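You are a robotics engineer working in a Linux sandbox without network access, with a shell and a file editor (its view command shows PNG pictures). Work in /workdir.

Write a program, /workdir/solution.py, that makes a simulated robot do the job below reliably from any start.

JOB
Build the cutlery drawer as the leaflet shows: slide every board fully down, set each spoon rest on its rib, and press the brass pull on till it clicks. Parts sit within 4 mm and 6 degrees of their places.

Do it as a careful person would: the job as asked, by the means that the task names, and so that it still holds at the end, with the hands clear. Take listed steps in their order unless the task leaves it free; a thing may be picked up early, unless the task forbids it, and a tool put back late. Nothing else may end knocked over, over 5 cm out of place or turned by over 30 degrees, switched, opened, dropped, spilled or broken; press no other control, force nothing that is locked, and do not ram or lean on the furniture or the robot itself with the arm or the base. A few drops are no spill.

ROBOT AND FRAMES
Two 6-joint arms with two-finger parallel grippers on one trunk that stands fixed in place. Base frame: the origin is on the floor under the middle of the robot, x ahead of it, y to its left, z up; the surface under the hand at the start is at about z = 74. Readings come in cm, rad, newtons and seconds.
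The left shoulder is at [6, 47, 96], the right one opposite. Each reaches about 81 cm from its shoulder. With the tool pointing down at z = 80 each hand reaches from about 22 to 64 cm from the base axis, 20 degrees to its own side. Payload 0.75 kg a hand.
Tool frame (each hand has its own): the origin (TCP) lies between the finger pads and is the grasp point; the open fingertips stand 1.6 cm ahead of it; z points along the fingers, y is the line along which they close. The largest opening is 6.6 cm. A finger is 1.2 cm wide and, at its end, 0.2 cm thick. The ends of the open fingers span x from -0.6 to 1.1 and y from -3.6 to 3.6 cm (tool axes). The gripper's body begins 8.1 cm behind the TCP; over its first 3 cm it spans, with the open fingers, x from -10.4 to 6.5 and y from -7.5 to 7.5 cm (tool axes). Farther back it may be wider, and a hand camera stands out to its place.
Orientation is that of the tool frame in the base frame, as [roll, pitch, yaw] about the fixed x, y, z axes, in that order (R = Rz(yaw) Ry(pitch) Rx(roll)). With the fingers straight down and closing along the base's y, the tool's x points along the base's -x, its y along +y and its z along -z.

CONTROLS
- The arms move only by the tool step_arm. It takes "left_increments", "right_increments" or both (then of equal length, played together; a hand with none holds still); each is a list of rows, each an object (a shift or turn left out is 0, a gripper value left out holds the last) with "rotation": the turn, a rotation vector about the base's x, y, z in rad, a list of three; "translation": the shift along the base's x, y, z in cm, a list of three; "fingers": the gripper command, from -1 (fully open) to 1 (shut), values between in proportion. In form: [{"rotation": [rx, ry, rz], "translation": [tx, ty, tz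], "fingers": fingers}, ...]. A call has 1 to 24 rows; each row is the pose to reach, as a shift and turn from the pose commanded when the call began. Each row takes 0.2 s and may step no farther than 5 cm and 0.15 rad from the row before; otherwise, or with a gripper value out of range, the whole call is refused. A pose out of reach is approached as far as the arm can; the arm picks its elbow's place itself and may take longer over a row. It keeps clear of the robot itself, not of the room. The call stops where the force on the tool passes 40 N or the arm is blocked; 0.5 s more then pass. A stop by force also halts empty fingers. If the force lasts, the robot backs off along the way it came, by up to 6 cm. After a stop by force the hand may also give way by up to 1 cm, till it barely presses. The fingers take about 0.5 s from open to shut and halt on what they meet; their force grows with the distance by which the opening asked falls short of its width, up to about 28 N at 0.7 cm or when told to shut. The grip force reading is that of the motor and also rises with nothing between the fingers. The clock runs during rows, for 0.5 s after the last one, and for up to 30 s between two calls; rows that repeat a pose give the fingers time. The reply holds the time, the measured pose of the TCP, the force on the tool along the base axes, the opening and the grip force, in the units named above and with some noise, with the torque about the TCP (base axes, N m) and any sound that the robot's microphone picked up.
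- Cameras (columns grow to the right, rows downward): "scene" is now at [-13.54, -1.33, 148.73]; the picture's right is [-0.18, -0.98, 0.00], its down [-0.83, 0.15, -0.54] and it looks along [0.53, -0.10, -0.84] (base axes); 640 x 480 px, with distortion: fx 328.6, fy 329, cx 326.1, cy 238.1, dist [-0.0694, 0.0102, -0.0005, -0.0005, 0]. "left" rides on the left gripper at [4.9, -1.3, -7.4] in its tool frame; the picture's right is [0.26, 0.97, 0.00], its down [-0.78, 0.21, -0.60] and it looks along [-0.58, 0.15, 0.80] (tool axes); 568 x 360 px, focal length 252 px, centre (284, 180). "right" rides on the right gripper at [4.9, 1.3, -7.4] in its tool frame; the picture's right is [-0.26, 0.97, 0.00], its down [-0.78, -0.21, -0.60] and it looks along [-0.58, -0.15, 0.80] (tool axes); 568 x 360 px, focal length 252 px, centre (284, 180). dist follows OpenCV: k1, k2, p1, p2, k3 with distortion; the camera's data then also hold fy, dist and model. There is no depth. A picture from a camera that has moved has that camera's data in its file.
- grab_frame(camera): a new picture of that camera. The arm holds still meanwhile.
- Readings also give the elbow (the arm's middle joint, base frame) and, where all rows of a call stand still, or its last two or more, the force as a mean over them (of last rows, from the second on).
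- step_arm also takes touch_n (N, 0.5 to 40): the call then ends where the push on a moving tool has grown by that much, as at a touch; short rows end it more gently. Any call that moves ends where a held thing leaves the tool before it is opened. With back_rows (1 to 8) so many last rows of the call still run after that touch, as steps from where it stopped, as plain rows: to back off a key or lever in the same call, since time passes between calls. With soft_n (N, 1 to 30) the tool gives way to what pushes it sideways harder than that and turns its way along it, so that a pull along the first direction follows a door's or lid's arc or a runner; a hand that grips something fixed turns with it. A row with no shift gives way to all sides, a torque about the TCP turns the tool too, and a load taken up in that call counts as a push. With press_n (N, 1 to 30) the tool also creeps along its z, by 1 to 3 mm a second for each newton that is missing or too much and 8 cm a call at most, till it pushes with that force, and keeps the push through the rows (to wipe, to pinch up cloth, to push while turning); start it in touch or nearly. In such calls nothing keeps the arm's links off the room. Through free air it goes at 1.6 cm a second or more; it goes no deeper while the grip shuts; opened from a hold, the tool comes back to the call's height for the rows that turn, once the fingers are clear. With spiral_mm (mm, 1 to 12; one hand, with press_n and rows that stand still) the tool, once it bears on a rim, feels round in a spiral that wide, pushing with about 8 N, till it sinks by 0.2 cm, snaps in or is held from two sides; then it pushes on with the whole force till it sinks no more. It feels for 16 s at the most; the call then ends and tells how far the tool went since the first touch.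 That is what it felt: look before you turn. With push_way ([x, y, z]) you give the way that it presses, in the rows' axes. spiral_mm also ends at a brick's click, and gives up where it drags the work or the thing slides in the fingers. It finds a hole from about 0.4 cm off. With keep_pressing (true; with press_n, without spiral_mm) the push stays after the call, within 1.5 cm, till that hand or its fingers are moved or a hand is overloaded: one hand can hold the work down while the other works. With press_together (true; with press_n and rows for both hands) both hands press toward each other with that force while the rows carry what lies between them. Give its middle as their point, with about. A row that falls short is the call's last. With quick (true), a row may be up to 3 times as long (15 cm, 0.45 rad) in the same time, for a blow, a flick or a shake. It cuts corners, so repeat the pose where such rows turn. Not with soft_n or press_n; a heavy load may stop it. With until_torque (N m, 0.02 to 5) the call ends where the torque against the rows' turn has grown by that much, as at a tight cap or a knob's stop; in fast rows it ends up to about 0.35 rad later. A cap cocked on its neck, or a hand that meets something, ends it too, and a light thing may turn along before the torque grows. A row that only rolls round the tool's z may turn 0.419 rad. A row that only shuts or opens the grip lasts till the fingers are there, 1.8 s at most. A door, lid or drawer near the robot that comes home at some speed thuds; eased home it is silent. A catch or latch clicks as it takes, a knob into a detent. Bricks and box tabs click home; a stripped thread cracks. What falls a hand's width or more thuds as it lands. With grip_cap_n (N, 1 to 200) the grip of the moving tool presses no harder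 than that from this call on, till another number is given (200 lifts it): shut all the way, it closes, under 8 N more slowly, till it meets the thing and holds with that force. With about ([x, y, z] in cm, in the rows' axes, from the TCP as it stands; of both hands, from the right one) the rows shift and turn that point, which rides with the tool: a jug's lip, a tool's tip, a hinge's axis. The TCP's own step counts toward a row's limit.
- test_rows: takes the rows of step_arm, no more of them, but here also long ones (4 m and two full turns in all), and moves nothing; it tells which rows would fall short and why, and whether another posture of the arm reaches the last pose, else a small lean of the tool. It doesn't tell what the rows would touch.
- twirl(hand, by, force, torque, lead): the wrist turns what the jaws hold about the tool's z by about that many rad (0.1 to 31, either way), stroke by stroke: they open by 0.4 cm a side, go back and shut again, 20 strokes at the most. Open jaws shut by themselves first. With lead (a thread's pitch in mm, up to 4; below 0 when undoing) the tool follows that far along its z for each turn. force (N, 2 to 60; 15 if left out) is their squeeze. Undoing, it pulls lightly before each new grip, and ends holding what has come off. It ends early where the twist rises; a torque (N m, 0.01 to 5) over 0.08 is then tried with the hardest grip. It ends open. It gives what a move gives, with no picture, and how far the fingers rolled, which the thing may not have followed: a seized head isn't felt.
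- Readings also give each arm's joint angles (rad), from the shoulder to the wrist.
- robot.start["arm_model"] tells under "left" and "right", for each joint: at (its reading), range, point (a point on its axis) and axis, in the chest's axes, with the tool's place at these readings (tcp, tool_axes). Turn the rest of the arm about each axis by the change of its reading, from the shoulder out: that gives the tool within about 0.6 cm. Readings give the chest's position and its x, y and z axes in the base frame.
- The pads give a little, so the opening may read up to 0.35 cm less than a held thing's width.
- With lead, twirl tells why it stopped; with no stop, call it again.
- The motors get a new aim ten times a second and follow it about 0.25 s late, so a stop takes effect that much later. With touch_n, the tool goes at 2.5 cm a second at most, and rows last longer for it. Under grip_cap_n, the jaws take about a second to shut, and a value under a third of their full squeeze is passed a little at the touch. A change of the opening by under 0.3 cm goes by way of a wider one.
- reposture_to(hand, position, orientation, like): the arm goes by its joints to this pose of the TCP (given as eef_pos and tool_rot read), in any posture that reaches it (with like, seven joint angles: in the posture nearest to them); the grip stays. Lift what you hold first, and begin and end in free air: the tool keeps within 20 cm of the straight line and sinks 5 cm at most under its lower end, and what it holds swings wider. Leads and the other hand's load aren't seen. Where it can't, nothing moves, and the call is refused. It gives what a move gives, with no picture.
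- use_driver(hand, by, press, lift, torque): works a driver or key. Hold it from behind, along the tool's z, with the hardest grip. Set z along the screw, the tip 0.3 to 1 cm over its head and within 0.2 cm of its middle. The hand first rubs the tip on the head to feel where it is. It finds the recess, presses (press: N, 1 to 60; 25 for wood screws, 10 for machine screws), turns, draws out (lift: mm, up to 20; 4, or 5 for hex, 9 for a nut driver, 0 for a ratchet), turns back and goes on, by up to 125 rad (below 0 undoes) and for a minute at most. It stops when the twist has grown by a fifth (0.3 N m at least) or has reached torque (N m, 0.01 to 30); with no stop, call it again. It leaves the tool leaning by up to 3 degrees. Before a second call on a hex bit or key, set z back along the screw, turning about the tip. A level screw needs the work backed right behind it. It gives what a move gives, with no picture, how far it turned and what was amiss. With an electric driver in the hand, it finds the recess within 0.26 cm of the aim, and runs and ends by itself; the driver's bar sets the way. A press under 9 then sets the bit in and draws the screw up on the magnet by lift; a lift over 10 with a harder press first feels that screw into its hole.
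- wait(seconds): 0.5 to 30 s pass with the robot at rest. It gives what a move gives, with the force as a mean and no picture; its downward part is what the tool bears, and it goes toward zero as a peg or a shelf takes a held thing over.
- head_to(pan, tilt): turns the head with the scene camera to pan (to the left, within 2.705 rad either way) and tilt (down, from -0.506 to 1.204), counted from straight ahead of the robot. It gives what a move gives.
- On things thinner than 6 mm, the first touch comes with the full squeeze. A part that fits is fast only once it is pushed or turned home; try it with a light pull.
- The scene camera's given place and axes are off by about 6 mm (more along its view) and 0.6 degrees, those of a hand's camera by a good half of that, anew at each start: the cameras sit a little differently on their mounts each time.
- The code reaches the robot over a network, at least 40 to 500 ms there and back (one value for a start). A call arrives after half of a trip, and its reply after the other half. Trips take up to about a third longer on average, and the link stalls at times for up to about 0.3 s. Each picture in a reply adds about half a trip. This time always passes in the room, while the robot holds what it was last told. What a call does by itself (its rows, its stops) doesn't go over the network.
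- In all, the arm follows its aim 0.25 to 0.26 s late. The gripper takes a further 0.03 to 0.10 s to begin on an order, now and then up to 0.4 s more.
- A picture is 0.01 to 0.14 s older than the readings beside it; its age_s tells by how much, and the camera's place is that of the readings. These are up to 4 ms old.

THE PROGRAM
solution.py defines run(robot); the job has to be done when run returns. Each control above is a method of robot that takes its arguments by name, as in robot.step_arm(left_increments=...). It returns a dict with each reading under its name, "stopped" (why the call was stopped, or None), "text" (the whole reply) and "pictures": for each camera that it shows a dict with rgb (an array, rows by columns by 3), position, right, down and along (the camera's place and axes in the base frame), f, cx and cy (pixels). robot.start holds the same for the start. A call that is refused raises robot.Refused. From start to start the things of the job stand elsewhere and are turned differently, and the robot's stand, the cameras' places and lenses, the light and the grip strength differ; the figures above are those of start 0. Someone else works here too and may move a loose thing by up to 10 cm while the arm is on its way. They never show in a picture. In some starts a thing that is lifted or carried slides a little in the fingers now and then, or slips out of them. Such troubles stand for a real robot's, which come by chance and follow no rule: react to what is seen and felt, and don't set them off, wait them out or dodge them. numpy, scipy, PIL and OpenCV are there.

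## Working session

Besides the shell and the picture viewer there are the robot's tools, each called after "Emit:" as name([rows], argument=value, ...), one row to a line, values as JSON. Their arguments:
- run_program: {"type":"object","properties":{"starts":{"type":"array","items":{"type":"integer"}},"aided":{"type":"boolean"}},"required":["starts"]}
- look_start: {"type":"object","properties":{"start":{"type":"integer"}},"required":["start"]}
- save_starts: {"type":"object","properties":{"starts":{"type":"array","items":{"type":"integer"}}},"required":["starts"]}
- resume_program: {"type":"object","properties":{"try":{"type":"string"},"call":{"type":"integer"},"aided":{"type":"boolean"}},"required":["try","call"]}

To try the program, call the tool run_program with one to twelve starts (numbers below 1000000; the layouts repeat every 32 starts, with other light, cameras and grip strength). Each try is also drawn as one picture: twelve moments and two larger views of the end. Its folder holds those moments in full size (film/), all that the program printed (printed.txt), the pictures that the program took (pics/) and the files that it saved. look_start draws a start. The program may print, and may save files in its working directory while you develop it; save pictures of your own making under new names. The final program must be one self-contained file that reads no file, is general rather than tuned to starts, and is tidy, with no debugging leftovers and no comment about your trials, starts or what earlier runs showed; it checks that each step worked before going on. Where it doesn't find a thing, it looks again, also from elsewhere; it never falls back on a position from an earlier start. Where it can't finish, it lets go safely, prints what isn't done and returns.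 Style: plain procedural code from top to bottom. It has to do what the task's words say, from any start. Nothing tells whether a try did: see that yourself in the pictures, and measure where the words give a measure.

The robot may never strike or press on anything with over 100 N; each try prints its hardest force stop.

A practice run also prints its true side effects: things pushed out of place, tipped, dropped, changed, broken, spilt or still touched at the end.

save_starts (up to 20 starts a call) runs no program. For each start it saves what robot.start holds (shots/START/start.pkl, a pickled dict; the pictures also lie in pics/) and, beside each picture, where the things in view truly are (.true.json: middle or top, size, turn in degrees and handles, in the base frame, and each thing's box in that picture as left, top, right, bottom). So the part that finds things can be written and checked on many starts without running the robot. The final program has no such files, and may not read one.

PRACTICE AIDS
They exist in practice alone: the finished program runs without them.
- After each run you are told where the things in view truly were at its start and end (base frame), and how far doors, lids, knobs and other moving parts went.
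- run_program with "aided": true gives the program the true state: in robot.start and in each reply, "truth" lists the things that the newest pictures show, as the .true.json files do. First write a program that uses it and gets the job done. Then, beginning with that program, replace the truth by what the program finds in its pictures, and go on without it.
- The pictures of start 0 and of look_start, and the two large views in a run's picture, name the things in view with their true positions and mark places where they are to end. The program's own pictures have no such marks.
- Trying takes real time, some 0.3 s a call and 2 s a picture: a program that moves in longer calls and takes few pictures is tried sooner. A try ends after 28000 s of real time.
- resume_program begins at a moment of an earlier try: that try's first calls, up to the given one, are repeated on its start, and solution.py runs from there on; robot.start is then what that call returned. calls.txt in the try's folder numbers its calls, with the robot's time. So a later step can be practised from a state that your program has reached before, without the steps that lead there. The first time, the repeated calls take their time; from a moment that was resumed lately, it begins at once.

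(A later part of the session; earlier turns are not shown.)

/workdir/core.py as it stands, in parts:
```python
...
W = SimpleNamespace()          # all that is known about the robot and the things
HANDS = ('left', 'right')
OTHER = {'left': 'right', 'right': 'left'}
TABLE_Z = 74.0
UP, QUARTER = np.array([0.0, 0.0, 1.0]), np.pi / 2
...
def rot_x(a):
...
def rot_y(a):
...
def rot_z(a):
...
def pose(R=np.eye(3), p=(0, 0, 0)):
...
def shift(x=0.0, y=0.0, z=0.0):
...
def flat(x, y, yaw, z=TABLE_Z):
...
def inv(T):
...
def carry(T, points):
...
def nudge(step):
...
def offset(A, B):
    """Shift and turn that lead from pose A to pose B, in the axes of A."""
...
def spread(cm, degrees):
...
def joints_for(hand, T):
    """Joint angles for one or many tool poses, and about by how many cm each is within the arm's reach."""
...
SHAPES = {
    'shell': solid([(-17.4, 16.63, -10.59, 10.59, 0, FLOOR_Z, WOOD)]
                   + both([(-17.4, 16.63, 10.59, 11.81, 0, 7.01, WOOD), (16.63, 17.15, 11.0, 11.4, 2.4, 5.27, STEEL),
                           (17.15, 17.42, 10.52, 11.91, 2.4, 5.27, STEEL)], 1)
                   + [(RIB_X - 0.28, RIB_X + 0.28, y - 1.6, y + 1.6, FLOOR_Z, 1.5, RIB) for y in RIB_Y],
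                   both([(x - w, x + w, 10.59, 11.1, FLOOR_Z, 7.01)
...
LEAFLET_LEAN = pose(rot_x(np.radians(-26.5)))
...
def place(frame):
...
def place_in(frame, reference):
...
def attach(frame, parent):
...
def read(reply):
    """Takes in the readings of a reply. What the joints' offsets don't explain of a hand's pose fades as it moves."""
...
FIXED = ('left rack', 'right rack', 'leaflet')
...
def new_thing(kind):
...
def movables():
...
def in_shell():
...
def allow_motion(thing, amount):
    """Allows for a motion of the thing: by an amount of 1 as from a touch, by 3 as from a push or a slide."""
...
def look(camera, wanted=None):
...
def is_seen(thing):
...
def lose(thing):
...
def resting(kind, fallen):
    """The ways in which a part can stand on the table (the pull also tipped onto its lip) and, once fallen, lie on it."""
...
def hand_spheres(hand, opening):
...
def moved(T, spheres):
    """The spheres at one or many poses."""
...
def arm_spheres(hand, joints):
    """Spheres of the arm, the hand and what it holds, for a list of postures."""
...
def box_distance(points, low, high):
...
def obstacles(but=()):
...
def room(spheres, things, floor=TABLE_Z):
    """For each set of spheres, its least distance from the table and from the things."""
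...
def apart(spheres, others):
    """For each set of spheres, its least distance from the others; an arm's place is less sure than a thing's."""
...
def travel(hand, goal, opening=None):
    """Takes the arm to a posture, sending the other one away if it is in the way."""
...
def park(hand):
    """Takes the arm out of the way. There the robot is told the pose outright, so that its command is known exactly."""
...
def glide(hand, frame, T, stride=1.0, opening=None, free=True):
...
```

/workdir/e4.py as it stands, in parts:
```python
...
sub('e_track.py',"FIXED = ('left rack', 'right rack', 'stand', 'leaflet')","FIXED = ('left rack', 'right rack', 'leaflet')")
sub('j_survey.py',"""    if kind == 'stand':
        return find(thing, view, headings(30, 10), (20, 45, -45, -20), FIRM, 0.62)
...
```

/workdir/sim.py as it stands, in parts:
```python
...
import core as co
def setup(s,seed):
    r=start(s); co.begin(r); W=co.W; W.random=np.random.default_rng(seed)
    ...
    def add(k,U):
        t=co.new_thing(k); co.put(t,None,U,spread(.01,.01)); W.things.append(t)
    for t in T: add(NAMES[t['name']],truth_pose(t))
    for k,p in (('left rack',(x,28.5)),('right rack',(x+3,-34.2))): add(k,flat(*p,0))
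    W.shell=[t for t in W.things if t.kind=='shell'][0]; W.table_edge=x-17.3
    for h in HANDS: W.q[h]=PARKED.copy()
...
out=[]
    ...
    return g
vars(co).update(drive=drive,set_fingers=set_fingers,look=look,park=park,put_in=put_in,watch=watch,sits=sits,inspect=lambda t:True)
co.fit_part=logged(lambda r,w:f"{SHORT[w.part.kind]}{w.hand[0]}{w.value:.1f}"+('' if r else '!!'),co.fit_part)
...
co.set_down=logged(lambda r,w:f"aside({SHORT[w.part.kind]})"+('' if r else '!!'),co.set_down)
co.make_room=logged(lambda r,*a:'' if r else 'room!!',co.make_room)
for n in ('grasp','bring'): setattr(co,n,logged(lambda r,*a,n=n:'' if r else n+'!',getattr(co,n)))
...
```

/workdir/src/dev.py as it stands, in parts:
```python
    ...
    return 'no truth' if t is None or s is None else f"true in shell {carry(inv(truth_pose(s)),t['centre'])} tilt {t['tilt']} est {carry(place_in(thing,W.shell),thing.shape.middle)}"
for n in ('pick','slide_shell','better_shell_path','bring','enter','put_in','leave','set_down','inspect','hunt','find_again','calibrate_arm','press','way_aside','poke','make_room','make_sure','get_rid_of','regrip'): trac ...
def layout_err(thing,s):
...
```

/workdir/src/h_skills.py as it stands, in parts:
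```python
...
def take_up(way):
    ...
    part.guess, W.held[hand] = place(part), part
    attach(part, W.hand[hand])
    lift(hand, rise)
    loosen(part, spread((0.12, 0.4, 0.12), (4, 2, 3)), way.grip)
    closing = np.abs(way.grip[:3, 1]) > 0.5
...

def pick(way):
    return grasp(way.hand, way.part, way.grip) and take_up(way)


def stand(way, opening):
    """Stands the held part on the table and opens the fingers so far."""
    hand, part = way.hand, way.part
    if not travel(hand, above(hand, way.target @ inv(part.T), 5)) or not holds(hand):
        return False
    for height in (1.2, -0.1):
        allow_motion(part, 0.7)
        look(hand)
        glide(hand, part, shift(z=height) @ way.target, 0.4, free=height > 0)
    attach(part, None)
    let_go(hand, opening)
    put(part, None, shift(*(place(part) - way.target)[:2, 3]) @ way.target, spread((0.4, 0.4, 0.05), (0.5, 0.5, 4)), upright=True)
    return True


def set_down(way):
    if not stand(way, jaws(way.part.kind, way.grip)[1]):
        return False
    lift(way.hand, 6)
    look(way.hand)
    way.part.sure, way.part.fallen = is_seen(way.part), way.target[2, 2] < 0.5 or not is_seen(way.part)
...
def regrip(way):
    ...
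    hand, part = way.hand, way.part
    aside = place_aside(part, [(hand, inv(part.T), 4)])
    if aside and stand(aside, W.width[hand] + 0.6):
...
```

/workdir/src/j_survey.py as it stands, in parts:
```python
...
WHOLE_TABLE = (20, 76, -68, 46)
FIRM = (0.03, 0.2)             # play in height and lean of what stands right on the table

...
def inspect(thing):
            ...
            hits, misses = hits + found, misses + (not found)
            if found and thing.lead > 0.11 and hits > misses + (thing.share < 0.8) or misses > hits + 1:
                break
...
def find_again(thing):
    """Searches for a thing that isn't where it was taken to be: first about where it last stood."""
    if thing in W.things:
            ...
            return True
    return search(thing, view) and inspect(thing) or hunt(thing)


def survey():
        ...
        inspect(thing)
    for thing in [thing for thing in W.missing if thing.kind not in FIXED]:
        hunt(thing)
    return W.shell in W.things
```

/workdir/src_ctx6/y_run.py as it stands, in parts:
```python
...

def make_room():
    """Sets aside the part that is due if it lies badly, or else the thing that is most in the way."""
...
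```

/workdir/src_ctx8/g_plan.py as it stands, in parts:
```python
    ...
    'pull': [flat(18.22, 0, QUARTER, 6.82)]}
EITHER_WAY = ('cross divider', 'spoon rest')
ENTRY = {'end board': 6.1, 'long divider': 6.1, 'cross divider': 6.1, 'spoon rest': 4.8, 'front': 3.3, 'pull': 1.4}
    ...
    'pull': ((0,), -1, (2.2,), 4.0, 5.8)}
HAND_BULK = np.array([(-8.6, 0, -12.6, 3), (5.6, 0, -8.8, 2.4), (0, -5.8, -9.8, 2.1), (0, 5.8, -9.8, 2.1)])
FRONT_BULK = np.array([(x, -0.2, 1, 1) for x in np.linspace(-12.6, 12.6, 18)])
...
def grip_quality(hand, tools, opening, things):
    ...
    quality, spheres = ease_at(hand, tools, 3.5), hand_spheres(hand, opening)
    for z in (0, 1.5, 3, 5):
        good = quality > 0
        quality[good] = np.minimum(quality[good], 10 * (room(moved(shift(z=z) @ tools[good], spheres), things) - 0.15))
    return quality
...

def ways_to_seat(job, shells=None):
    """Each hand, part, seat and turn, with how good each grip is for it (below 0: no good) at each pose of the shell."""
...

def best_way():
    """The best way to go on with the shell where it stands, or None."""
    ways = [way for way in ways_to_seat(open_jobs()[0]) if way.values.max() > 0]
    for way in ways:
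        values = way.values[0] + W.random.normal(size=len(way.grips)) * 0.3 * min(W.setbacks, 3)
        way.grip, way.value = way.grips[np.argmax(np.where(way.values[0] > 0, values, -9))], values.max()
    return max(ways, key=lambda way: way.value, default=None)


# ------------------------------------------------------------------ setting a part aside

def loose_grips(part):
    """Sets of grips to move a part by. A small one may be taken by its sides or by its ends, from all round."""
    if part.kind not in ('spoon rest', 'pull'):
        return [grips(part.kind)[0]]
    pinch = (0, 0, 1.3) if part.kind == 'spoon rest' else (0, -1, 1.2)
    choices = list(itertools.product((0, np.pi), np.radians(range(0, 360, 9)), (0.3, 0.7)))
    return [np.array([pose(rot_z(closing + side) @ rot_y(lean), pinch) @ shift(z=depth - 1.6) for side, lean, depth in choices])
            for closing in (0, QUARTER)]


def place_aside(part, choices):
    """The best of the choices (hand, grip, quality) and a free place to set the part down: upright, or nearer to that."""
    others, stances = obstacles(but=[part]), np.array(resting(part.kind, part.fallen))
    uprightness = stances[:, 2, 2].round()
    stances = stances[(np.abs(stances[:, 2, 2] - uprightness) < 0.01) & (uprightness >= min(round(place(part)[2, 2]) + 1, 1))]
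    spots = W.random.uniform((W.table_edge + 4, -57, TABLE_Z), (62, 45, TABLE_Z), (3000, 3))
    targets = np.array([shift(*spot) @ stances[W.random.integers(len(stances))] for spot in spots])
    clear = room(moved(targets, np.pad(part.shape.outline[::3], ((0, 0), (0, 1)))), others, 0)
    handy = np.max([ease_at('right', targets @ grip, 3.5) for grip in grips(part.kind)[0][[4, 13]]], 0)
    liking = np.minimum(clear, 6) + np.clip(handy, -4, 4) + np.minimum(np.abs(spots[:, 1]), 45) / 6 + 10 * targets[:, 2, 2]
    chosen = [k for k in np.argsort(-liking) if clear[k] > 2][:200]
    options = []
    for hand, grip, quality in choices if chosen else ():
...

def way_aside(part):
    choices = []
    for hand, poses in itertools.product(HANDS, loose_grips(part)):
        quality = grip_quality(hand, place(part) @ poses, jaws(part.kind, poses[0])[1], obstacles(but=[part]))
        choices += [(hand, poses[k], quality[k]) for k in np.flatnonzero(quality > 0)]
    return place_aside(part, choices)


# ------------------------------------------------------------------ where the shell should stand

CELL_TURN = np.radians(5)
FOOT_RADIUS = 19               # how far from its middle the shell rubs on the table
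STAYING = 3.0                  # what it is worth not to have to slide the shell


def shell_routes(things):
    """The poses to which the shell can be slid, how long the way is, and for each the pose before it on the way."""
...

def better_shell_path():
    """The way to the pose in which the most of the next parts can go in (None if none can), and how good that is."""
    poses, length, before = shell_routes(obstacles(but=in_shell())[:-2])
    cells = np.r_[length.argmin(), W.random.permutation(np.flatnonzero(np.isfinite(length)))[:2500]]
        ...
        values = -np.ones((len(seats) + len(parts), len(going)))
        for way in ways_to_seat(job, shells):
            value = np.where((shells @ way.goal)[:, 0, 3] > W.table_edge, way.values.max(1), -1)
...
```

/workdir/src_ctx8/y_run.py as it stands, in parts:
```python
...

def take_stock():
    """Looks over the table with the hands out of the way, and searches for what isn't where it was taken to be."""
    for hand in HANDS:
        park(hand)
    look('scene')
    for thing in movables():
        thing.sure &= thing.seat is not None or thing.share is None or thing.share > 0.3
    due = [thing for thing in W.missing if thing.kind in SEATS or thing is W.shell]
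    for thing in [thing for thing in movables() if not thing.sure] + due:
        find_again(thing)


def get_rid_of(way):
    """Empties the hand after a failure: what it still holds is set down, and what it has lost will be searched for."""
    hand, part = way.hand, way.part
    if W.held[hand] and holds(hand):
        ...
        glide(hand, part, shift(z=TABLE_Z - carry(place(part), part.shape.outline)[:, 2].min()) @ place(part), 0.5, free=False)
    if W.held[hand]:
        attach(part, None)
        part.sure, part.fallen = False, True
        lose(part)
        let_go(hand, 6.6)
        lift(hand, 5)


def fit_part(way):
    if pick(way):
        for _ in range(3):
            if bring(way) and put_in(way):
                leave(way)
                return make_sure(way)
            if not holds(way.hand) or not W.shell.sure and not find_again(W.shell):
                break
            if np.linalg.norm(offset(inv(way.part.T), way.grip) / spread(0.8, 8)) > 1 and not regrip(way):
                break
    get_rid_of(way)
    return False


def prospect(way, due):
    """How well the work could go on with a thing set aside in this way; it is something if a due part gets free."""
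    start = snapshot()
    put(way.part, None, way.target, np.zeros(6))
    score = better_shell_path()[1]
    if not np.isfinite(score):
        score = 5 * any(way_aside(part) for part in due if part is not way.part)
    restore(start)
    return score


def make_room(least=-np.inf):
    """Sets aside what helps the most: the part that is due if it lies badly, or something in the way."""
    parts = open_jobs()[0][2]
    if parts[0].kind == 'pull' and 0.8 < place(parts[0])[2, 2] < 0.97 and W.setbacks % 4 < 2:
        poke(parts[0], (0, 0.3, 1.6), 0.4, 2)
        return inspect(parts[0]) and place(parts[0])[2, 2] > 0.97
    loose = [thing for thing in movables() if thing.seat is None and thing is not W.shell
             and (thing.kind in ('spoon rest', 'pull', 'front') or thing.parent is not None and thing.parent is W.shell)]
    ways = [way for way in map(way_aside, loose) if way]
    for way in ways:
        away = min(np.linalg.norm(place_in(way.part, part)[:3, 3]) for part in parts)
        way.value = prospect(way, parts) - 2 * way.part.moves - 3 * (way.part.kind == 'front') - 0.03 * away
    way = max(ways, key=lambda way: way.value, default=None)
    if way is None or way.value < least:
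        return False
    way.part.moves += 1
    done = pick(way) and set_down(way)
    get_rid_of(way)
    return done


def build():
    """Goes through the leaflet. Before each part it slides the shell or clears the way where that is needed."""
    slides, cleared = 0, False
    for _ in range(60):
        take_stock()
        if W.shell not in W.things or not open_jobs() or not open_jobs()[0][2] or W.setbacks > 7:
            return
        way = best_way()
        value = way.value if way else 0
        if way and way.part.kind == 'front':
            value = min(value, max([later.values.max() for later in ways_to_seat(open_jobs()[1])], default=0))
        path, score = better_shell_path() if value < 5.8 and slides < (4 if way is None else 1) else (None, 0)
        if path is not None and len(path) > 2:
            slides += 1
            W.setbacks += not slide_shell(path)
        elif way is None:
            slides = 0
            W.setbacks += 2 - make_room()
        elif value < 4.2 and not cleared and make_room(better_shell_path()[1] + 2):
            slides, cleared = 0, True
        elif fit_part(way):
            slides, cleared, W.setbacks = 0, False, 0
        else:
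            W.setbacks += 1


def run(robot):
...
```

```bash
cd /workdir; python - <<'E'
s=open('sim.py').read()
s=s.replace("    for k,p in (('left rack'","    if not any(t.kind=='leaflet' for t in W.things): add('leaflet',LEAF[s] if s in LEAF else flat(67+x-39.5,-4,-np.pi/2)@LEAFLET_LEAN)\n    for k,p in (('left rack'")
s=s.replace("def setup(","LEAF=pickle.load(open('leaflets.pkl','rb'))\ndef setup(")
open('sim.py','w').write(s)
E
rm -f v/a.png; python lay.py 7 11 13 14 16 17 20 22 23 24 26 28 31 18 30 25
```

```text
(no output)
```

View /workdir/v/a.png

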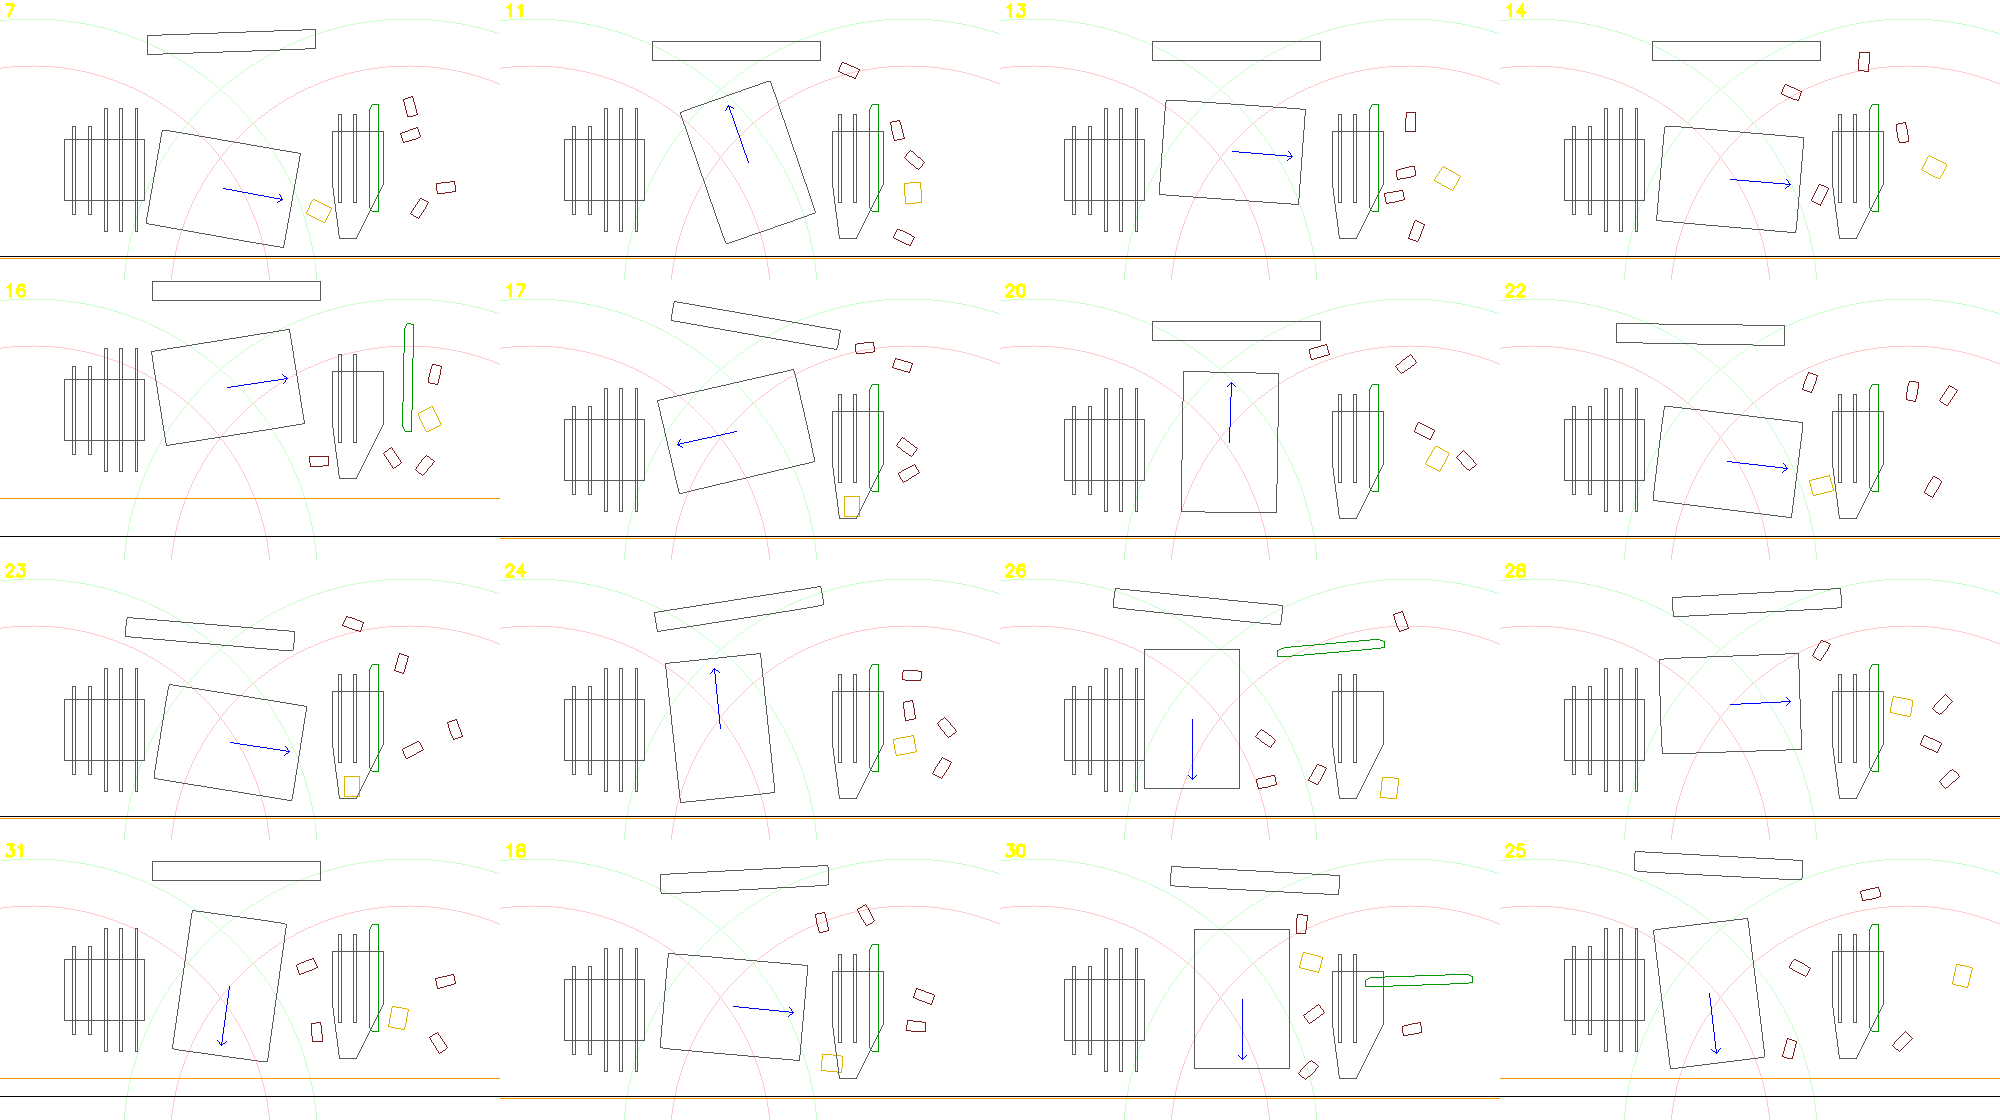

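```bash
cd /workdir; python - <<'E'
from tf import *
for t in layout_truth(16):
    if t['name'] in ('drawer front','spoon rest','edge pull'): print(t['name'],t['centre'],t['yaw'],t['tilt'],t.get('size'))
a=cv2.imread('shots/16/pics/000_scene.png'); b=cv2.imread('shots/16/pics/000_right.png')
T=json.load(open('shots/16/pics/000_scene.true.json'))['things']; bx=[t for t in T if t['name']=='drawer front'][0]['box']; print(bx)
cx,cy=(bx[0]+bx[2])//2,(bx[1]+bx[3])//2
c=cv2.resize(a[max(cy-60,0):cy+60,cx-80:cx+80],None,fx=5,fy=5,interpolation=cv2.INTER_CUBIC)
b=cv2.resize(b,None,fx=600/360,fy=600/360)
cv2.imwrite('v/a.png',np.hstack([c[:600],b[:600]]))
E
```

```text
spoon rest [36.7, -24.8, 75.3] 1.0 0 [2.4, 4.6, 2.6]
spoon rest [35.7, -51.2, 75.3] 51.0 0 [2.4, 4.6, 2.6]
spoon rest [58.4, -53.7, 75.3] -103.0 0 [2.4, 4.6, 2.6]
spoon rest [37.5, -43.2, 75.3] -56.0 0 [2.4, 4.6, 2.6]
drawer front [57.6, -47.0, 76.0] -91.0 76 [2.1, 26.8, 8.4]
edge pull [47.2, -52.4, 74.8] -64.0 0 [4.0, 5.0, 1.6]
[424, 138, 470, 202]
```

View /workdir/v/a.png

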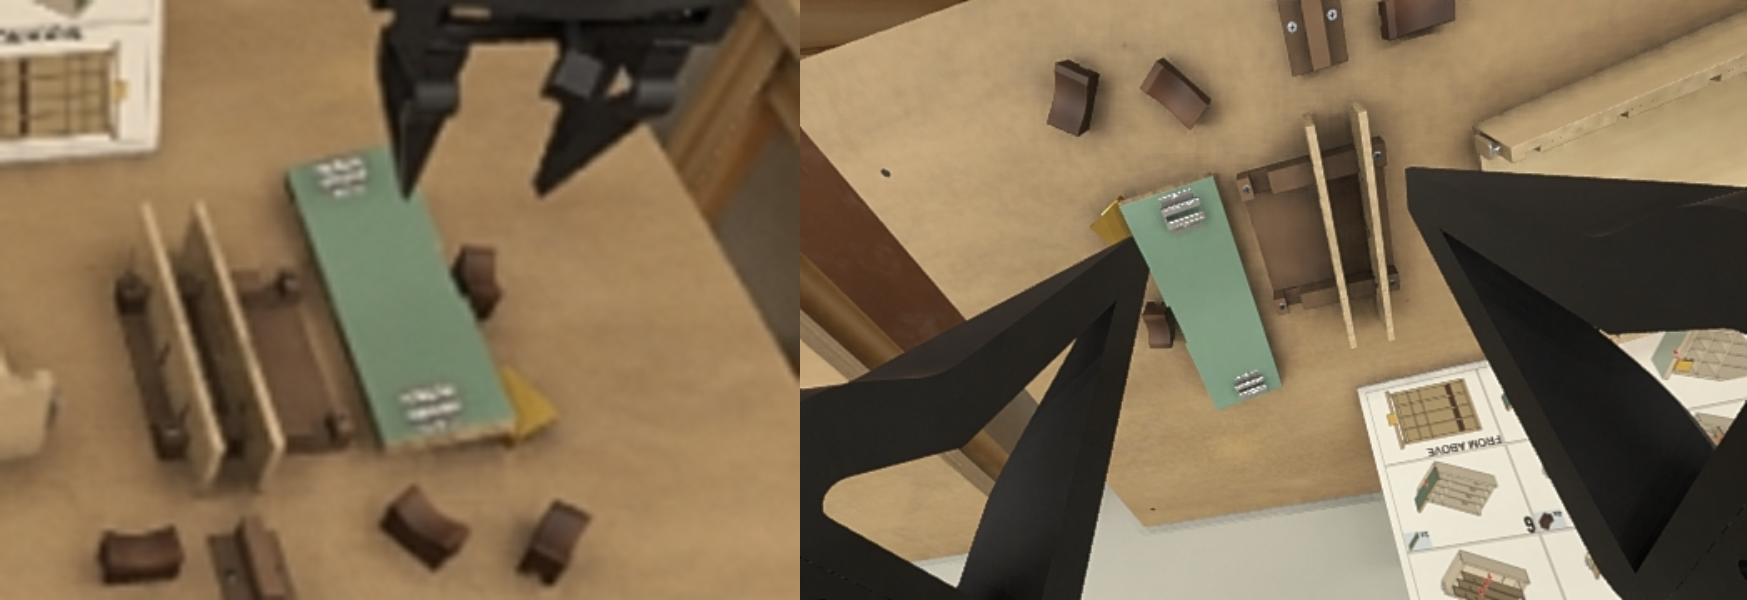

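```bash
cd /workdir; cp -r src src_ctx9; cat > /tmp/e1.py <<'E'
from ed import *
# ---- planning
func('g_plan.py','grips','''
def grips(kind, spots=None):
    """Tool poses in the thing's frame, and what speaks against each."""
    spots, (_, y, heights, _, _) = spots or GRIP_SPOTS[kind][0], GRIP_SPOTS[kind]
    choices = list(itertools.product(spots, (y, -y) if kind == 'shell' else (y,), heights, (1, -1), range(-36, 37, 9)))
    poses = [pose(rot_y(np.radians(lean)) @ np.diag([-side, side, -1]), (x, y, z + 1.6 * np.cos(np.radians(lean)) - 1.6))
             for x, y, z, side, lean in choices]
    droop = 0.25 if kind == 'front' else 0.08
    return np.array(poses), np.array([(lean / 27) ** 2 + droop * abs(x) + 2 * (z - heights[0]) for x, _, z, _, lean in choices])
''')
func('g_plan.py','jaws','''
def jaws(kind, grip, skew=SQUARE):
    """The width that a grip takes, and the opening that comes to it."""
    width, opening = GRIP_SPOTS[kind][3:] if abs(grip[1, 1]) > 0.5 else (np.ptp(SHAPES[kind].outline @ grip[:3, 1]), 6.6)
    return width, min(opening + 2 * abs(skew[2, 1]) + 3 * abs(skew[0, 1]), 6.6)


def approach(tools):
    """From where the hand comes to one or many poses: from above, but in the plane of its pads."""
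    way = UP - tools[..., :3, 1] * tools[..., 2:3, 1]
    return way / (np.linalg.norm(way, axis=-1, keepdims=True) + 1e-9)


def backed(tools, distance):
    tools = tools.copy()
    tools[..., :3, 3] += distance * approach(tools)
    return tools
''')
sub('g_plan.py',"10 * (room(moved(shift(z=z) @ tools[good], spheres), things) - 0.15))","10 * (room(moved(backed(tools[good], distance), spheres), things) - 0.15))")
sub('g_plan.py',"    for z in (0, 1.5, 3, 5):\n        good","    for distance in (0, 1.5, 3, 5):\n        good")
sub('g_plan.py',"HAND_BULK =","SQUARE = np.eye(4)             # the skew of fingers that come squarely to a grip\nHANDING = 3.0                  # what it is worth not to have to hand a board over\nHAND_BULK =")
func('g_plan.py','ways_to_seat','''
def passing_grips(hand, part):
    """The grips by which a hand can pick a board up for the other one: at its top or, where it lies flat, across it."""
    (half, thick, high), spots = part.shape.high, [x for x in (-12, -7.3, -2.7, 2.7, 7.3, 12) if abs(x) < part.shape.high[0] - 2]
    across = [pose(rot_x(-up * QUARTER) @ np.diag([-side, side, -1]), (x, up * (1.6 - thick), high / 2))
              for x in spots for up in (1, -1) for side in (1, -1)]
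    found = []
    for poses in (grips(part.kind, spots)[0], np.array(across)):
        quality = grip_quality(hand, shift(z=0.4) @ place(part) @ poses, jaws(part.kind, poses[0])[1], obstacles(but=[part]))
        found += list(poses[quality > 0.5])
    return found


def ways_to_seat(job, shells=None, handing=False):
    """Each hand, part, seat and turn, with how good each grip is for it (below 0: no good) at each pose of the shell."""
    (kind, seats, parts), stands = job, place(W.shell)[None] if shells is None else shells
    poses, costs = grips(kind)
    built = [(thing.shape, place_in(thing, W.shell)) for thing in in_shell() if thing not in parts]
    space = np.full(len(stands), 4.0)
    if kind == 'front':
        space = 3 * (room(moved(stands @ SEATS[kind][0], FRONT_BULK), obstacles(but=parts + in_shell()), 0) - 1)
    for hand in HANDS if parts else ():
        picks = [pick_quality(hand, part, shells) for part in parts]
        handed = [handing and kind in BOARDS and len(passing_grips(OTHER[hand], part)) > 0 for part in parts]
        spheres = hand_spheres(hand, GRIP_SPOTS[kind][3] + 0.8)
        for seat, turn in itertools.product(seats, (0, np.pi) if kind in EITHER_WAY else (0,)):
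            goal = SEATS[kind][seat] @ pose(rot_z(turn))
            k = np.flatnonzero(((np.max(picks, (0, 1)) > 0) | any(handed)) & (room(moved(goal @ poses, spheres), built, 0) > 0.25))
            ease = np.minimum(ease_at(hand, stands[:, None] @ (goal @ poses[k]), ENTRY[kind] + 1), space[:, None])
            for part, pick_ease, can_be_handed in zip(parts, picks, handed) if len(k) else ():
                direct = pick_ease[:, k] > 0
                values = 2 + 2 * np.sqrt(ease.clip(0, 4)) - costs[k]
                values += np.where(direct, 0.7 * np.sqrt(pick_ease[:, k].clip(0, 2)), 1 - HANDING)
                values = np.where((ease > 0) & (direct | can_be_handed), values.clip(0.1), -1)
                yield SimpleNamespace(part=part, seat=seat, goal=goal, hand=hand, grips=poses[k], values=values, direct=direct)
''')
sub('g_plan.py',"(half, thick, high), spots = part.shape.high, [x for x in (-12, -7.3, -2.7, 2.7, 7.3, 12) if abs(x) < part.shape.high[0] - 2]","half, thick, high = part.shape.high\n    spots = [x for x in (-12, -7.3, -2.7, 2.7, 7.3, 12) if abs(x) < half - 2]")
sub('g_plan.py',"EITHER_WAY =","BOARDS = ('end board', 'long divider', 'cross divider')\nEITHER_WAY =")
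func('g_plan.py','best_way','''
def best_way():
    """The best way to go on with the shell where it stands, or None."""
    ways = [way for way in ways_to_seat(open_jobs()[0], handing=True) if way.values.max() > 0]
    for way in ways:
        values = way.values[0] + W.random.normal(size=len(way.grips)) * 0.3 * min(W.setbacks, 3)
        k = np.argmax(np.where(way.values[0] > 0, values, -9))
        way.grip, way.value, way.handed, way.skew = way.grips[k], values[k], not way.direct[0, k], SQUARE
    return max(ways, key=lambda way: way.value, default=None)


def meeting(way):
    """A grip for the other hand, and a pose in the air at which it can hold the board out to the hand that takes it."""
    taker, giver, kind, others = way.hand, OTHER[way.hand], way.part.kind, obstacles(but=[way.part])
    spots = W.random.uniform((26, -18, TABLE_Z + 11, -np.pi, -0.9), (46, 18, TABLE_Z + 26, np.pi, 0.9), (2000, 5))
    poses = np.array([pose(rot_z(yaw) @ rot_x(roll), (x, y, z)) for x, y, z, yaw, roll in spots])
    ease = grip_quality(taker, poses @ way.grip, GRIP_SPOTS[kind][4], others)
    poses, ease, options = poses[ease > 1], ease[ease > 1], []
    taking = moved(way.grip, hand_spheres(taker, GRIP_SPOTS[kind][4]))
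    for grip in passing_grips(giver, way.part) if len(poses) else ():
        gap = apart(moved(grip[None], hand_spheres(giver, jaws(kind, grip)[1])), taking)[0]
        if gap > 0:
            tools = poses @ grip
            least = np.where(tools[:, 2, 2] < -0.5, np.minimum(ease_at(giver, tools, 3.5), ease), -1)
            values = np.minimum(least, 5) + np.minimum(gap, 3) - 0.25 * abs(grip[0, 3]) - grip[2, 3] + 2 * poses[:, 2, 2]
            options += [(values[k], grip, poses[k]) for k in np.argsort(-values)[:4] if least[k] > 1]
    for _, grip, T in sorted(options, key=lambda option: -option[0])[:60]:
        giving, taking = [arm_spheres(hand, [joints_for(hand, backed(T @ G, distance))[0] for distance in (0, 2.5, 5, 8)])
                          for hand, G in ((giver, grip), (taker, way.grip))]
        if min(apart(taking, giving[0]).min(), apart(giving[:3], taking[0]).min()) > 0:
            return SimpleNamespace(part=way.part, hand=giver, grip=grip, skew=SQUARE, target=T)
    return None
''')
func('g_plan.py','place_aside','''
def place_aside(part, choices, righting=True):
    """The best of the choices (hand, grip, skew, quality), with a free place to set the part down, more upright if it isn't."""
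    others, stances = obstacles(but=[part]), np.array(resting(part.kind, part.fallen))
    uprightness, least_upright = stances[:, 2, 2].round(), min(round(place(part)[2, 2]) + 1, 1) if righting else -1
    stances = stances[(np.abs(stances[:, 2, 2] - uprightness) < 0.01) & (uprightness >= least_upright)]
    spots = W.random.uniform((W.table_edge + 4, -57, TABLE_Z), (58, 45, TABLE_Z), (3000, 3))
    targets = np.array([shift(*spot) @ stances[W.random.integers(len(stances))] for spot in spots])
    clear = room(moved(targets, np.pad(part.shape.outline[::3], ((0, 0), (0, 1)))), others, 0)
    targets, clear, options = targets[clear > 2], clear[clear > 2], []
    handy = np.max([ease_at('right', targets @ grip, 3.5) for grip in grips(part.kind)[0][[4, 13]]], 0)
    liking = np.minimum(clear, 6) + np.clip(handy, -4, 4) + np.minimum(np.abs(targets[:, 1, 3]), 45) / 6 + 10 * targets[:, 2, 2]
    for k in W.random.permutation(len(choices))[:80]:
        hand, grip, skew, quality = choices[k]
        opening, ease = jaws(part.kind, grip)[1], ease_at(hand, targets @ grip, 3.5)
        chosen = np.argsort(-liking + 99 * (ease < 0.5))[:100]
        least = np.minimum(grip_quality(hand, targets[chosen] @ grip, opening, others), quality)
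        values = liking[chosen] + 5 * np.sqrt(np.clip(least, 0, 4)) - 3 * (place(part) @ grip)[2, 2] - opening
        options += [SimpleNamespace(part=part, hand=hand, grip=grip, skew=skew, target=targets[chosen[n]],
                                    value=values[n] + 20 * np.trace(skew)) for n in np.flatnonzero(least > 0)]
    return max(options, key=lambda option: option.value, default=None)
''')
func('g_plan.py','way_aside','''
def way_aside(part):
    """How to set a part aside. Where the fingers can't come to it squarely, they come askew and turn it as they shut."""
    others = obstacles(but=[part])
    for turns in ([(0, 0)], itertools.product((-24, -14, 0, 14, 24), (-20, 0, 20))):
        choices = []
        for (tilt, roll), hand, poses in itertools.product(turns, HANDS, loose_grips(part)):
            skew = shift(z=0.5) @ nudge(spread(0, (tilt, 0, roll))) @ shift(z=-0.5)
            width, opening = jaws(part.kind, poses[0], skew)
            quality = grip_quality(hand, place(part) @ poses @ skew, opening, others)
            choices += [(hand, poses[k], skew, quality[k]) for k in np.flatnonzero(quality > 0) if width < 4 or not roll]
        way = place_aside(part, choices) if choices else None
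        if way:
            return way
    return None
''')
sub('g_plan.py','''def better_shell_path():
    """The way to the pose in which the most of the next parts can go in (None if none can), and how good that is."""
    poses, length, before = shell_routes(obstacles(but=in_shell())[:-2])''','''def better_shell_path(ignoring=()):
    """The way to the pose in which the most of the next parts can go in (None if none can), and how good that is."""
    poses, length, before = shell_routes(obstacles(but=in_shell() + list(ignoring))[:-2])''')
sub('g_plan.py',"for way in ways_to_seat(job, shells):","for way in ways_to_seat(job, shells, handing=number == 0):")
# ---- skills
func('h_skills.py','grasp','''
def back_out(hand, distance):
    """Takes the open fingers off a thing."""
    T = place(W.arm[hand])
    if abs(T[2, 1]) > 0.2:
        glide(hand, W.arm[hand], backed(T, distance))
    else:
        lift(hand, distance)


def grasp(hand, thing, grip, skew=SQUARE):
    """Brings the fingers round the thing, by sight, and shuts them. Tells whether they hold it."""
    (W.width[hand], opening), expected = jaws(thing.kind, grip, skew), place(thing)
    T = expected @ grip @ skew
    over = ((carry(expected, thing.shape.outline) - T[:3, 3]) @ approach(T)).max() + 2.4
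    if not travel(hand, above(hand, shift(z=-over) @ backed(T, over), over + 3), opening):
        return False
    if abs(W.opening[hand] - opening) > 0.3:
        set_fingers(hand, opening)
    for distance in (over, 0):
        look(hand)
        seen = any(map(is_seen, in_shell())) or not distance if thing is W.shell else is_seen(thing)
        if not seen or np.linalg.norm(offset(expected, place(thing)) * [1, 1, 1, 8, 8, 8]) > 3:
            thing.sure = seen
            lift(hand, 3)
            return False
        T = backed(place(thing) @ grip @ skew, distance)
        glide(hand, W.hand[hand], T)
        settle(hand, W.hand[hand], T, spread((0.25, 0.15, 0.25), (1.5, 2, 1.2)), 2)
    set_fingers(hand, 0)
    if holds(hand) or skew[1, 1] < 0.99 and W.opening[hand] > W.width[hand]:
        return True
    let_go(hand, opening)
    back_out(hand, over + 2)
    thing.sure = False
    return False
''')
sub('h_skills.py',"    attach(part, W.hand[hand])\n    lift(hand, rise)","    attach(part, W.hand[hand])\n    part.T = way.skew @ part.T\n    lift(hand, rise)")
func('h_skills.py','pick','''
def pick(way):
    return grasp(way.hand, way.part, way.grip, way.skew) and take_up(way)


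def hand_over(way):
    """The other hand picks the board up and holds it out. Tells whether the hand that is to put it in has it."""
    part, giving = way.part, meeting(way)
    if not giving or not pick(giving):
        return False
    giver = giving.hand
    if not travel(giver, joints_for(giver, giving.target @ inv(part.T))[0]):
        return False
    allow_motion(part, 1.2)
    look(giver)
    if not any(holds(giver) and grasp(way.hand, part, way.grip) for _ in range(3)):
        return False
    attach(part, W.hand[way.hand])
    let_go(giver, jaws(part.kind, giving.grip)[1])
    W.held[way.hand] = part
    back_out(giver, 5)
    park(giver)
    return take_up(way)
''')
sub('h_skills.py',"aside = place_aside(part, [(hand, inv(part.T), 4)])","aside = place_aside(part, [(hand, inv(part.T), SQUARE, 4)])")
sub('h_skills.py',"    lift(way.hand, 6)\n    look(way.hand)","    lift(way.hand, 6)\n    look(way.hand)")
# ---- job
func('y_run.py','take_stock','''
def take_stock():
    """Looks over the table with the hands out of the way, and searches for what isn't where it was taken to be."""
    for hand in HANDS:
        park(hand)
    look('scene')
    for thing in movables():
        thing.sure &= thing.seat is not None or thing.share is None or thing.share > 0.3
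    due = ['shell'] + [kind for kind, _, _ in open_jobs()[:1]]
    for thing in [thing for thing in movables() if not thing.sure] + [thing for thing in W.missing if thing.kind in due]:
        find_again(thing)
    for thing in movables():
        if thing.kind == 'pull' and thing.kind in due and thing.lead < CERTAIN:
            inspect(thing) or find_again(thing)
''')
func('y_run.py','get_rid_of','''
def empty(hand):
    """After a failure: what the hand still holds is set down, and what it has lost will be searched for."""
    part = W.held[hand]
    for righting in (True, False):
        aside = part and W.held[hand] and holds(hand) and place_aside(part, [(hand, inv(part.T), SQUARE, 4)], righting)
        if aside:
            set_down(aside)
    if W.held[hand] and holds(hand):
        points, others = np.pad(carry(place(part), part.shape.outline), ((0, 0), (0, 1))), obstacles()
        drop = next(z for z in np.arange(0, 99, 0.2) if room(moved(shift(z=-z), points), others) < 0.1)
        glide(hand, part, shift(z=-drop) @ place(part), 0.5, free=False)
    if W.held[hand]:
        attach(part, None)
        part.sure, part.fallen = False, True
        let_go(hand, 6.6)
        lift(hand, 5)
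        find_again(part)
''')
func('y_run.py','fit_part','''
def fit_part(way):
    if hand_over(way) if way.handed else pick(way):
        for _ in range(3):
            if bring(way) and put_in(way):
                leave(way)
                return make_sure(way)
            if not holds(way.hand) or not W.shell.sure and not find_again(W.shell):
                break
            if np.linalg.norm(offset(inv(way.part.T), way.grip) / spread(0.8, 8)) > 1 and not regrip(way):
                break
    for hand in HANDS:
        empty(hand)
    return False


def set_aside(way):
    way.part.moves += 1
    done = pick(way) and set_down(way)
    empty(way.hand)
    return done


def clear_the_way(score):
    """Sets a part aside that keeps the shell from a much better place than one of this score. Tells whether there was one."""
    loose = [thing for thing in movables() if thing.kind not in BOARDS and thing not in in_shell() and thing.moves < 2]
    path, freer = better_shell_path(loose)
    if path is None or freer < score + 4:
        return False
    shell = SimpleNamespace(low=W.shell.shape.low, high=W.shell.shape.high + [1.6, 0, 0])
    gaps = [min(box_distance(carry(inv(T) @ place(thing), thing.shape.outline), shell.low, shell.high).min() for T in path[1:] or path)
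            for thing in loose]
    ways = (way_aside(loose[k]) for k in np.argsort(gaps) if gaps[k] < 1.5)
    way = next(filter(None, ways), None)
    if way:
        W.setbacks += not set_aside(way)
    return way is not None
''')
sub('y_run.py','''    shell = SimpleNamespace(low=W.shell.shape.low, high=W.shell.shape.high + [1.6, 0, 0])
    gaps = [min(box_distance(carry(inv(T) @ place(thing), thing.shape.outline), shell.low, shell.high).min() for T in path[1:] or path)
            for thing in loose]
''','''    swept = [(W.shell.shape, T) for T in path[1:]]
    gaps = [room(np.pad(carry(place(thing), thing.shape.outline), ((0, 0), (0, 1))), swept, 0) for thing in loose]
''')
sub('y_run.py','''def make_room(least=-np.inf):''','''def make_room():''')
sub('y_run.py','''    if way is None or way.value < least:
        return False
    way.part.moves += 1
    done = pick(way) and set_down(way)
    get_rid_of(way)
    return done
''','''    return way is not None and set_aside(way)
''')
func('y_run.py','build','''
def build():
    """Goes through the leaflet. Before each part it slides the shell or clears the way where that is needed."""
    slides = 0
    for _ in range(70):
        take_stock()
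        if W.shell not in W.things or not open_jobs() or not open_jobs()[0][2] or W.setbacks > 7:
            return
        way = best_way()
        value = way.value if way else 0
        if way and way.part.kind == 'front':
            value = min(value, max([later.values.max() for later in ways_to_seat(open_jobs()[1])], default=0))
        path, score = better_shell_path() if value < 5.8 and slides < (3 if value < 4.5 else 1) else (None, -np.inf)
        if path is not None and len(path) > 2:
            slides += 1
            W.setbacks += not slide_shell(path)
        elif value < 4.5 and slides < 3 and clear_the_way(score if path is not None or way is None else better_shell_path()[1]):
            slides = 0
        elif way is None:
            slides = 0
            W.setbacks += 2 - make_room()
        elif fit_part(way):
            slides, W.setbacks = 0, 0
        else:
            W.setbacks += 1
''')
sub('y_run.py','''        if W.held[hand]:
            get_rid_of(SimpleNamespace(hand=hand, part=W.held[hand]))
''','''        empty(hand)
''')
sub('j_survey.py',"if found and thing.lead > 0.11 and hits","if found and thing.lead >= CERTAIN and hits")
sub('j_survey.py',"FIRM = (0.03, 0.2) ","CERTAIN = 0.11                 # the lead from which it is clear which way round a thing stands\nFIRM = (0.03, 0.2) ")
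sub('dev.py',"'get_rid_of','regrip'","'empty','regrip','hand_over','meeting','clear_the_way','set_aside'")
E
python /tmp/e1.py && ./mk.sh && grep -n "clear_the_way" -A3 src/y_run.py | head -40
```

```text
61:def clear_the_way(score):
62-    """Sets a part aside that keeps the shell from a much better place than one of this score. Tells whether there was one."""
63-    loose = [thing for thing in movables() if thing.kind not in BOARDS and thing not in in_shell() and thing.moves < 2]
64-    path, freer = better_shell_path(loose)
--
118:        elif value < 4.5 and slides < 3 and clear_the_way(score if path is not None or way is None else better_shell_path()[1]):
119-            slides = 0
120-        elif way is None:
121-            slides = 0
```

```bash
cd /workdir; cat > /tmp/e2.py <<'E'
from ed import *
sub('y_run.py',"clear_the_way(score if path is not None or way is None else better_shell_path()[1])","clear_the_way(score)")
func('y_run.py','take_stock','''
def take_stock():
    """Looks over the table with the hands out of the way, and searches for what isn't where it was taken to be."""
    for hand in HANDS:
        park(hand)
    look('scene')
    due = ['shell'] + [kind for kind, _, _ in open_jobs()[:1]]
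    for thing in movables():
        thing.sure &= thing.seat is not None or thing.share is None or thing.share > 0.3
        thing.sure &= thing.kind != 'pull' or 'pull' not in due or thing.lead >= CERTAIN
    lost = [thing for thing in W.missing if thing.kind in due or thing.kind in SEATS and thing.guess is not None]
    for thing in [thing for thing in movables() if not thing.sure] + lost:
        find_again(thing)
''')
sub('y_run.py','''        let_go(hand, 6.6)
        lift(hand, 5)
        find_again(part)
''','''        lose(part)
        let_go(hand, 6.6)
        lift(hand, 5)
''')
sub('j_survey.py','''    return search(thing, view) and inspect(thing) or hunt(thing)
''','''    if search(thing, view) and inspect(thing) or (thing.fallen or thing.shape.radius < 5) and hunt(thing):
        return True
    if thing.fallen or thing is W.shell:
        return False
    thing.fallen = True
    return find_again(thing)
''')
sub('j_survey.py','''if thing.kind not in FIXED]:
        hunt(thing)''','''if thing.kind not in FIXED]:
        find_again(thing)''')
sub('j_survey.py','''"""Searches for a thing that isn't where it was taken to be: first about where it last stood."""''','''"""Searches for a thing that isn't where it was taken to be: first about where it last stood, at last as fallen over."""''')
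s=open('sim.py').read()
s=s.replace("co.make_room=logged","co.hand_over=logged(lambda r,w:'H' if r else 'H!!',co.hand_over)\nco.make_room=logged")
s=s.replace("t=co.new_thing(k);","t=co.new_thing(k); t.lead=1;")
s=s.replace("    W.shell=[t","    if s==16:\n        F=[t for t in W.things if t.kind=='front'][0]; F.T=pose(rot_z(np.radians(-1))@rot_x(np.radians(76)),(57.6,-47,76))@shift(*-F.shape.middle); F.fallen=True\n    W.shell=[t")
s=s.replace("inspect=lambda t:True","inspect=lambda t:True,find_again=lambda t:setattr(t,'sure',True)")
open('sim.py','w').write(s)
E
python /tmp/e2.py && ./mk.sh && (OMP_NUM_THREADS=1 python sim.py 23 16 > o1.txt 2>&1 & OMP_NUM_THREADS=1 python sim.py 26 17 > o2.txt 2>&1; wait); cat o1.txt o2.txt
```

```text
23 FAIL El6.9 <5:34,-7,-89> H!! Er3.9!! H!! Er4.2!! H!! Er4.9!! H!! Er5.0!! H!! Er5.7!! H!! Er5.3!! H!! Er5.3!! H!! Er5.7!! 22s
16 FAIL El6.7 <31:42,-3,129> El6.9 Ll6.4 Ll6.4 Ll6.4 Cr6.8 Cr6.7 rr7.0 rr7.0 rr6.1 aside(r) <6:41,-8,104> rr7.6 room!! room!! room!! room!! 22s
26 OK El6.9 <6:38,4,175> aside(r) aside(r) <25:38,-3,-65> El6.9 Ll6.9 Ll6.6 Ll6.6 Cr6.8 Cr6.8 rr7.0 rr6.1 <28:42,-3,160> rr7.0 rr6.0 Fr5.7 Pr5.7 40s
17 OK El6.9 <35:35,-6,-87> El6.9 Ll6.9 Ll6.6 Ll6.4 Cr6.8 <3:33,-7,-87> Cr5.3 rr7.0 rr6.2 rr6.0 aside(r) <20:45,-13,178> rr7.1 Fr7.0 Pr7.0 27s
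```

```bash
cd /workdir; cat > t105.py <<'E'
from sim import *
import sim
W=setup(23,0)
way=co.best_way(); co.fit_part(way); co.take_stock()
way=co.best_way(); print(way.hand,way.handed,way.value,way.grip[:3,2:].T)
print(len(co.passing_grips('left',way.part)))
_apart=co.apart
L=[]
def ap(a,b): r=_apart(a,b); L.append(r.min().round(1)); return r
co.apart=ap
t0=time.time(); g=co.meeting(way); print(L,time.time()-t0); co.apart=_apart
if g:
    print(g.grip,g.target); out.clear(); print(co.hand_over(way),out)
W=setup(16,0); F=[t for t in W.things if t.kind=='front'][0]
for t in list(W.things):
    if t.kind in ('spoon rest','cross divider'): W.things.remove(t)
poses=co.grips('front')[0]
for tilt in (-34,-24,-14,0,14,24,34):
    skew = shift(z=0.5) @ nudge(spread(0, (tilt, 0, 0))) @ shift(z=-0.5); tools=co.place(F)@poses@skew
    op=co.jaws('front',poses[0],skew)[1]
    print(tilt,op,co.joints_for('right',tools)[1].max(),co.ease_at('right',tools,3.5).max(),co.room(co.moved(tools,co.hand_spheres('right',op)),co.obstacles(but=[F])).max(),co.grip_quality('right',tools,op,co.obstacles(but=[F])).max())
E
python t105.py
```

```text
right True 3.864 [[ 0.   0.  -1. ]
 [-1.7  0.   4.2]]
126
[np.float64(-1.8), np.float64(-4.1), np.float64(-6.2), np.float64(-7.0), np.float64(-7.4), np.float64(-7.0), np.float64(-7.9), np.float64(-7.3), np.float64(-7.3), np.float64(-3.8), np.float64(-4.2), np.float64(-3.3), np.float64(-6.6), np.float64(-7.9), np.float64(-7.3), np.float64(-7.3), np.float64(-2.0), np.float64(-4.3), np.float64(-6.1), np.float64(-6.4), np.float64(-7.4), np.float64(-7.7), np.float64(-8.5), np.float64(-8.1), np.float64(-6.5), np.float64(-3.6), np.float64(-4.6), np.float64(-3.9), np.float64(-6.5), np.float64(-8.5), np.float64(-8.1), np.float64(-6.8), np.float64(-5.8), np.float64(-7.1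), np.float64(-7.2), np.float64(-7.9), np.float64(-7.9), np.float64(-7.2), np.float64(-6.7), np.float64(-7.3), np.float64(-4.5), np.float64(-3.9), np.float64(-5.9), np.float64(-7.9), np.float64(-7.9), np.float64(-7.3), np.float64(-7.0), np.float64(-7.3), np.float64(-6.3), np.float64(-6.8), np.float64(-6.9), np.float64(-7.6), np.float64(-7.7), np.float64(-7.1), np.float64(-7.2), np.float64(-6.6), np.float64(-4.0), np.float64(-3.9), np.float64(-5.8), np.float64(-7.6), np.float64(-7.7), np.float64(-7.1), np.float64(-7.2), np.float64(-6.8), np.float64(-7.4), np.float64(-8.1), np.float64(-7.8), np.float64(-7.6), np.float64(-7.9), np.float64(-7.8), np.float64(-6.1), np.float64(-4.0), np.float64(-4.6), np.float64(-8.1), np.float64(-7.8), np.float64(-7.6), np.float64(-7.9), np.float64(-7.8), np.float64(-7.1), np.float64(-7.1), np.float64(-8.0), np.float64(-8.5), np.float64(-7.7), np.float64(-6.9), np.float64(-7.2), np.float64(-7.7), np.float64(-6.5), np.float64(-4.4), np.float64(-5.1), np.float64(-8.5), np.float64(-7.7), np.float64(-7.6), np.float64(-7.2), np.float64(-7.7), np.float64(-6.5), np.float64(-7.1), np.float64(-7.2), np.float64(-7.5), np.float64(-7.6), np.float64(-5.8), np.float64(-3.8), np.float64(-2.7), np.float64(-2.9), np.float64(-7.2), np.float64(-7.5), np.float64(-7.6), np.float64(-6.7), np.float64(-6.8), np.float64(-6.1), np.float64(-5.0), np.float64(-7.2), np.float64(-7.1), np.float64(-7.0), np.float64(-6.9), np.float64(-5.6), np.float64(-3.8), np.float64(-3.4), np.float64(-3.5), np.float64(-7.2), np.float64(-7.1), np.float64(-7.1), np.float64(-7.6), np.float64(-6.1), np.float64(-6.1), np.float64(-5.3), np.float64(-4.3)] 0.5976576805114746
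-34 4.418385806941494 9.41658326530029 9.41658326530029 0.08000452115087126 -0.6807517144482844
-24 4.1134732861516 8.306741537334087 8.306741537334087 0.04464702531295711 -0.003904235105829379
-14 3.7838437911993354 6.5669588723730925 6.5669588723730925 0.094632813916246 -0.013879338985036682
0 3.3 3.7129921702611024 3.7129921702611024 -2.704952658448394 -0.7806627777118802
14 3.7838437911993354 6.5669588723730925 6.5669588723730925 0.094632813916246 -0.013879338985036682
24 4.1134732861516 8.306741537334087 8.306741537334087 0.04464702531295711 -0.003904235105829379
34 4.418385806941494 9.41658326530029 9.41658326530029 0.08000452115087126 -0.6807517144482844
```

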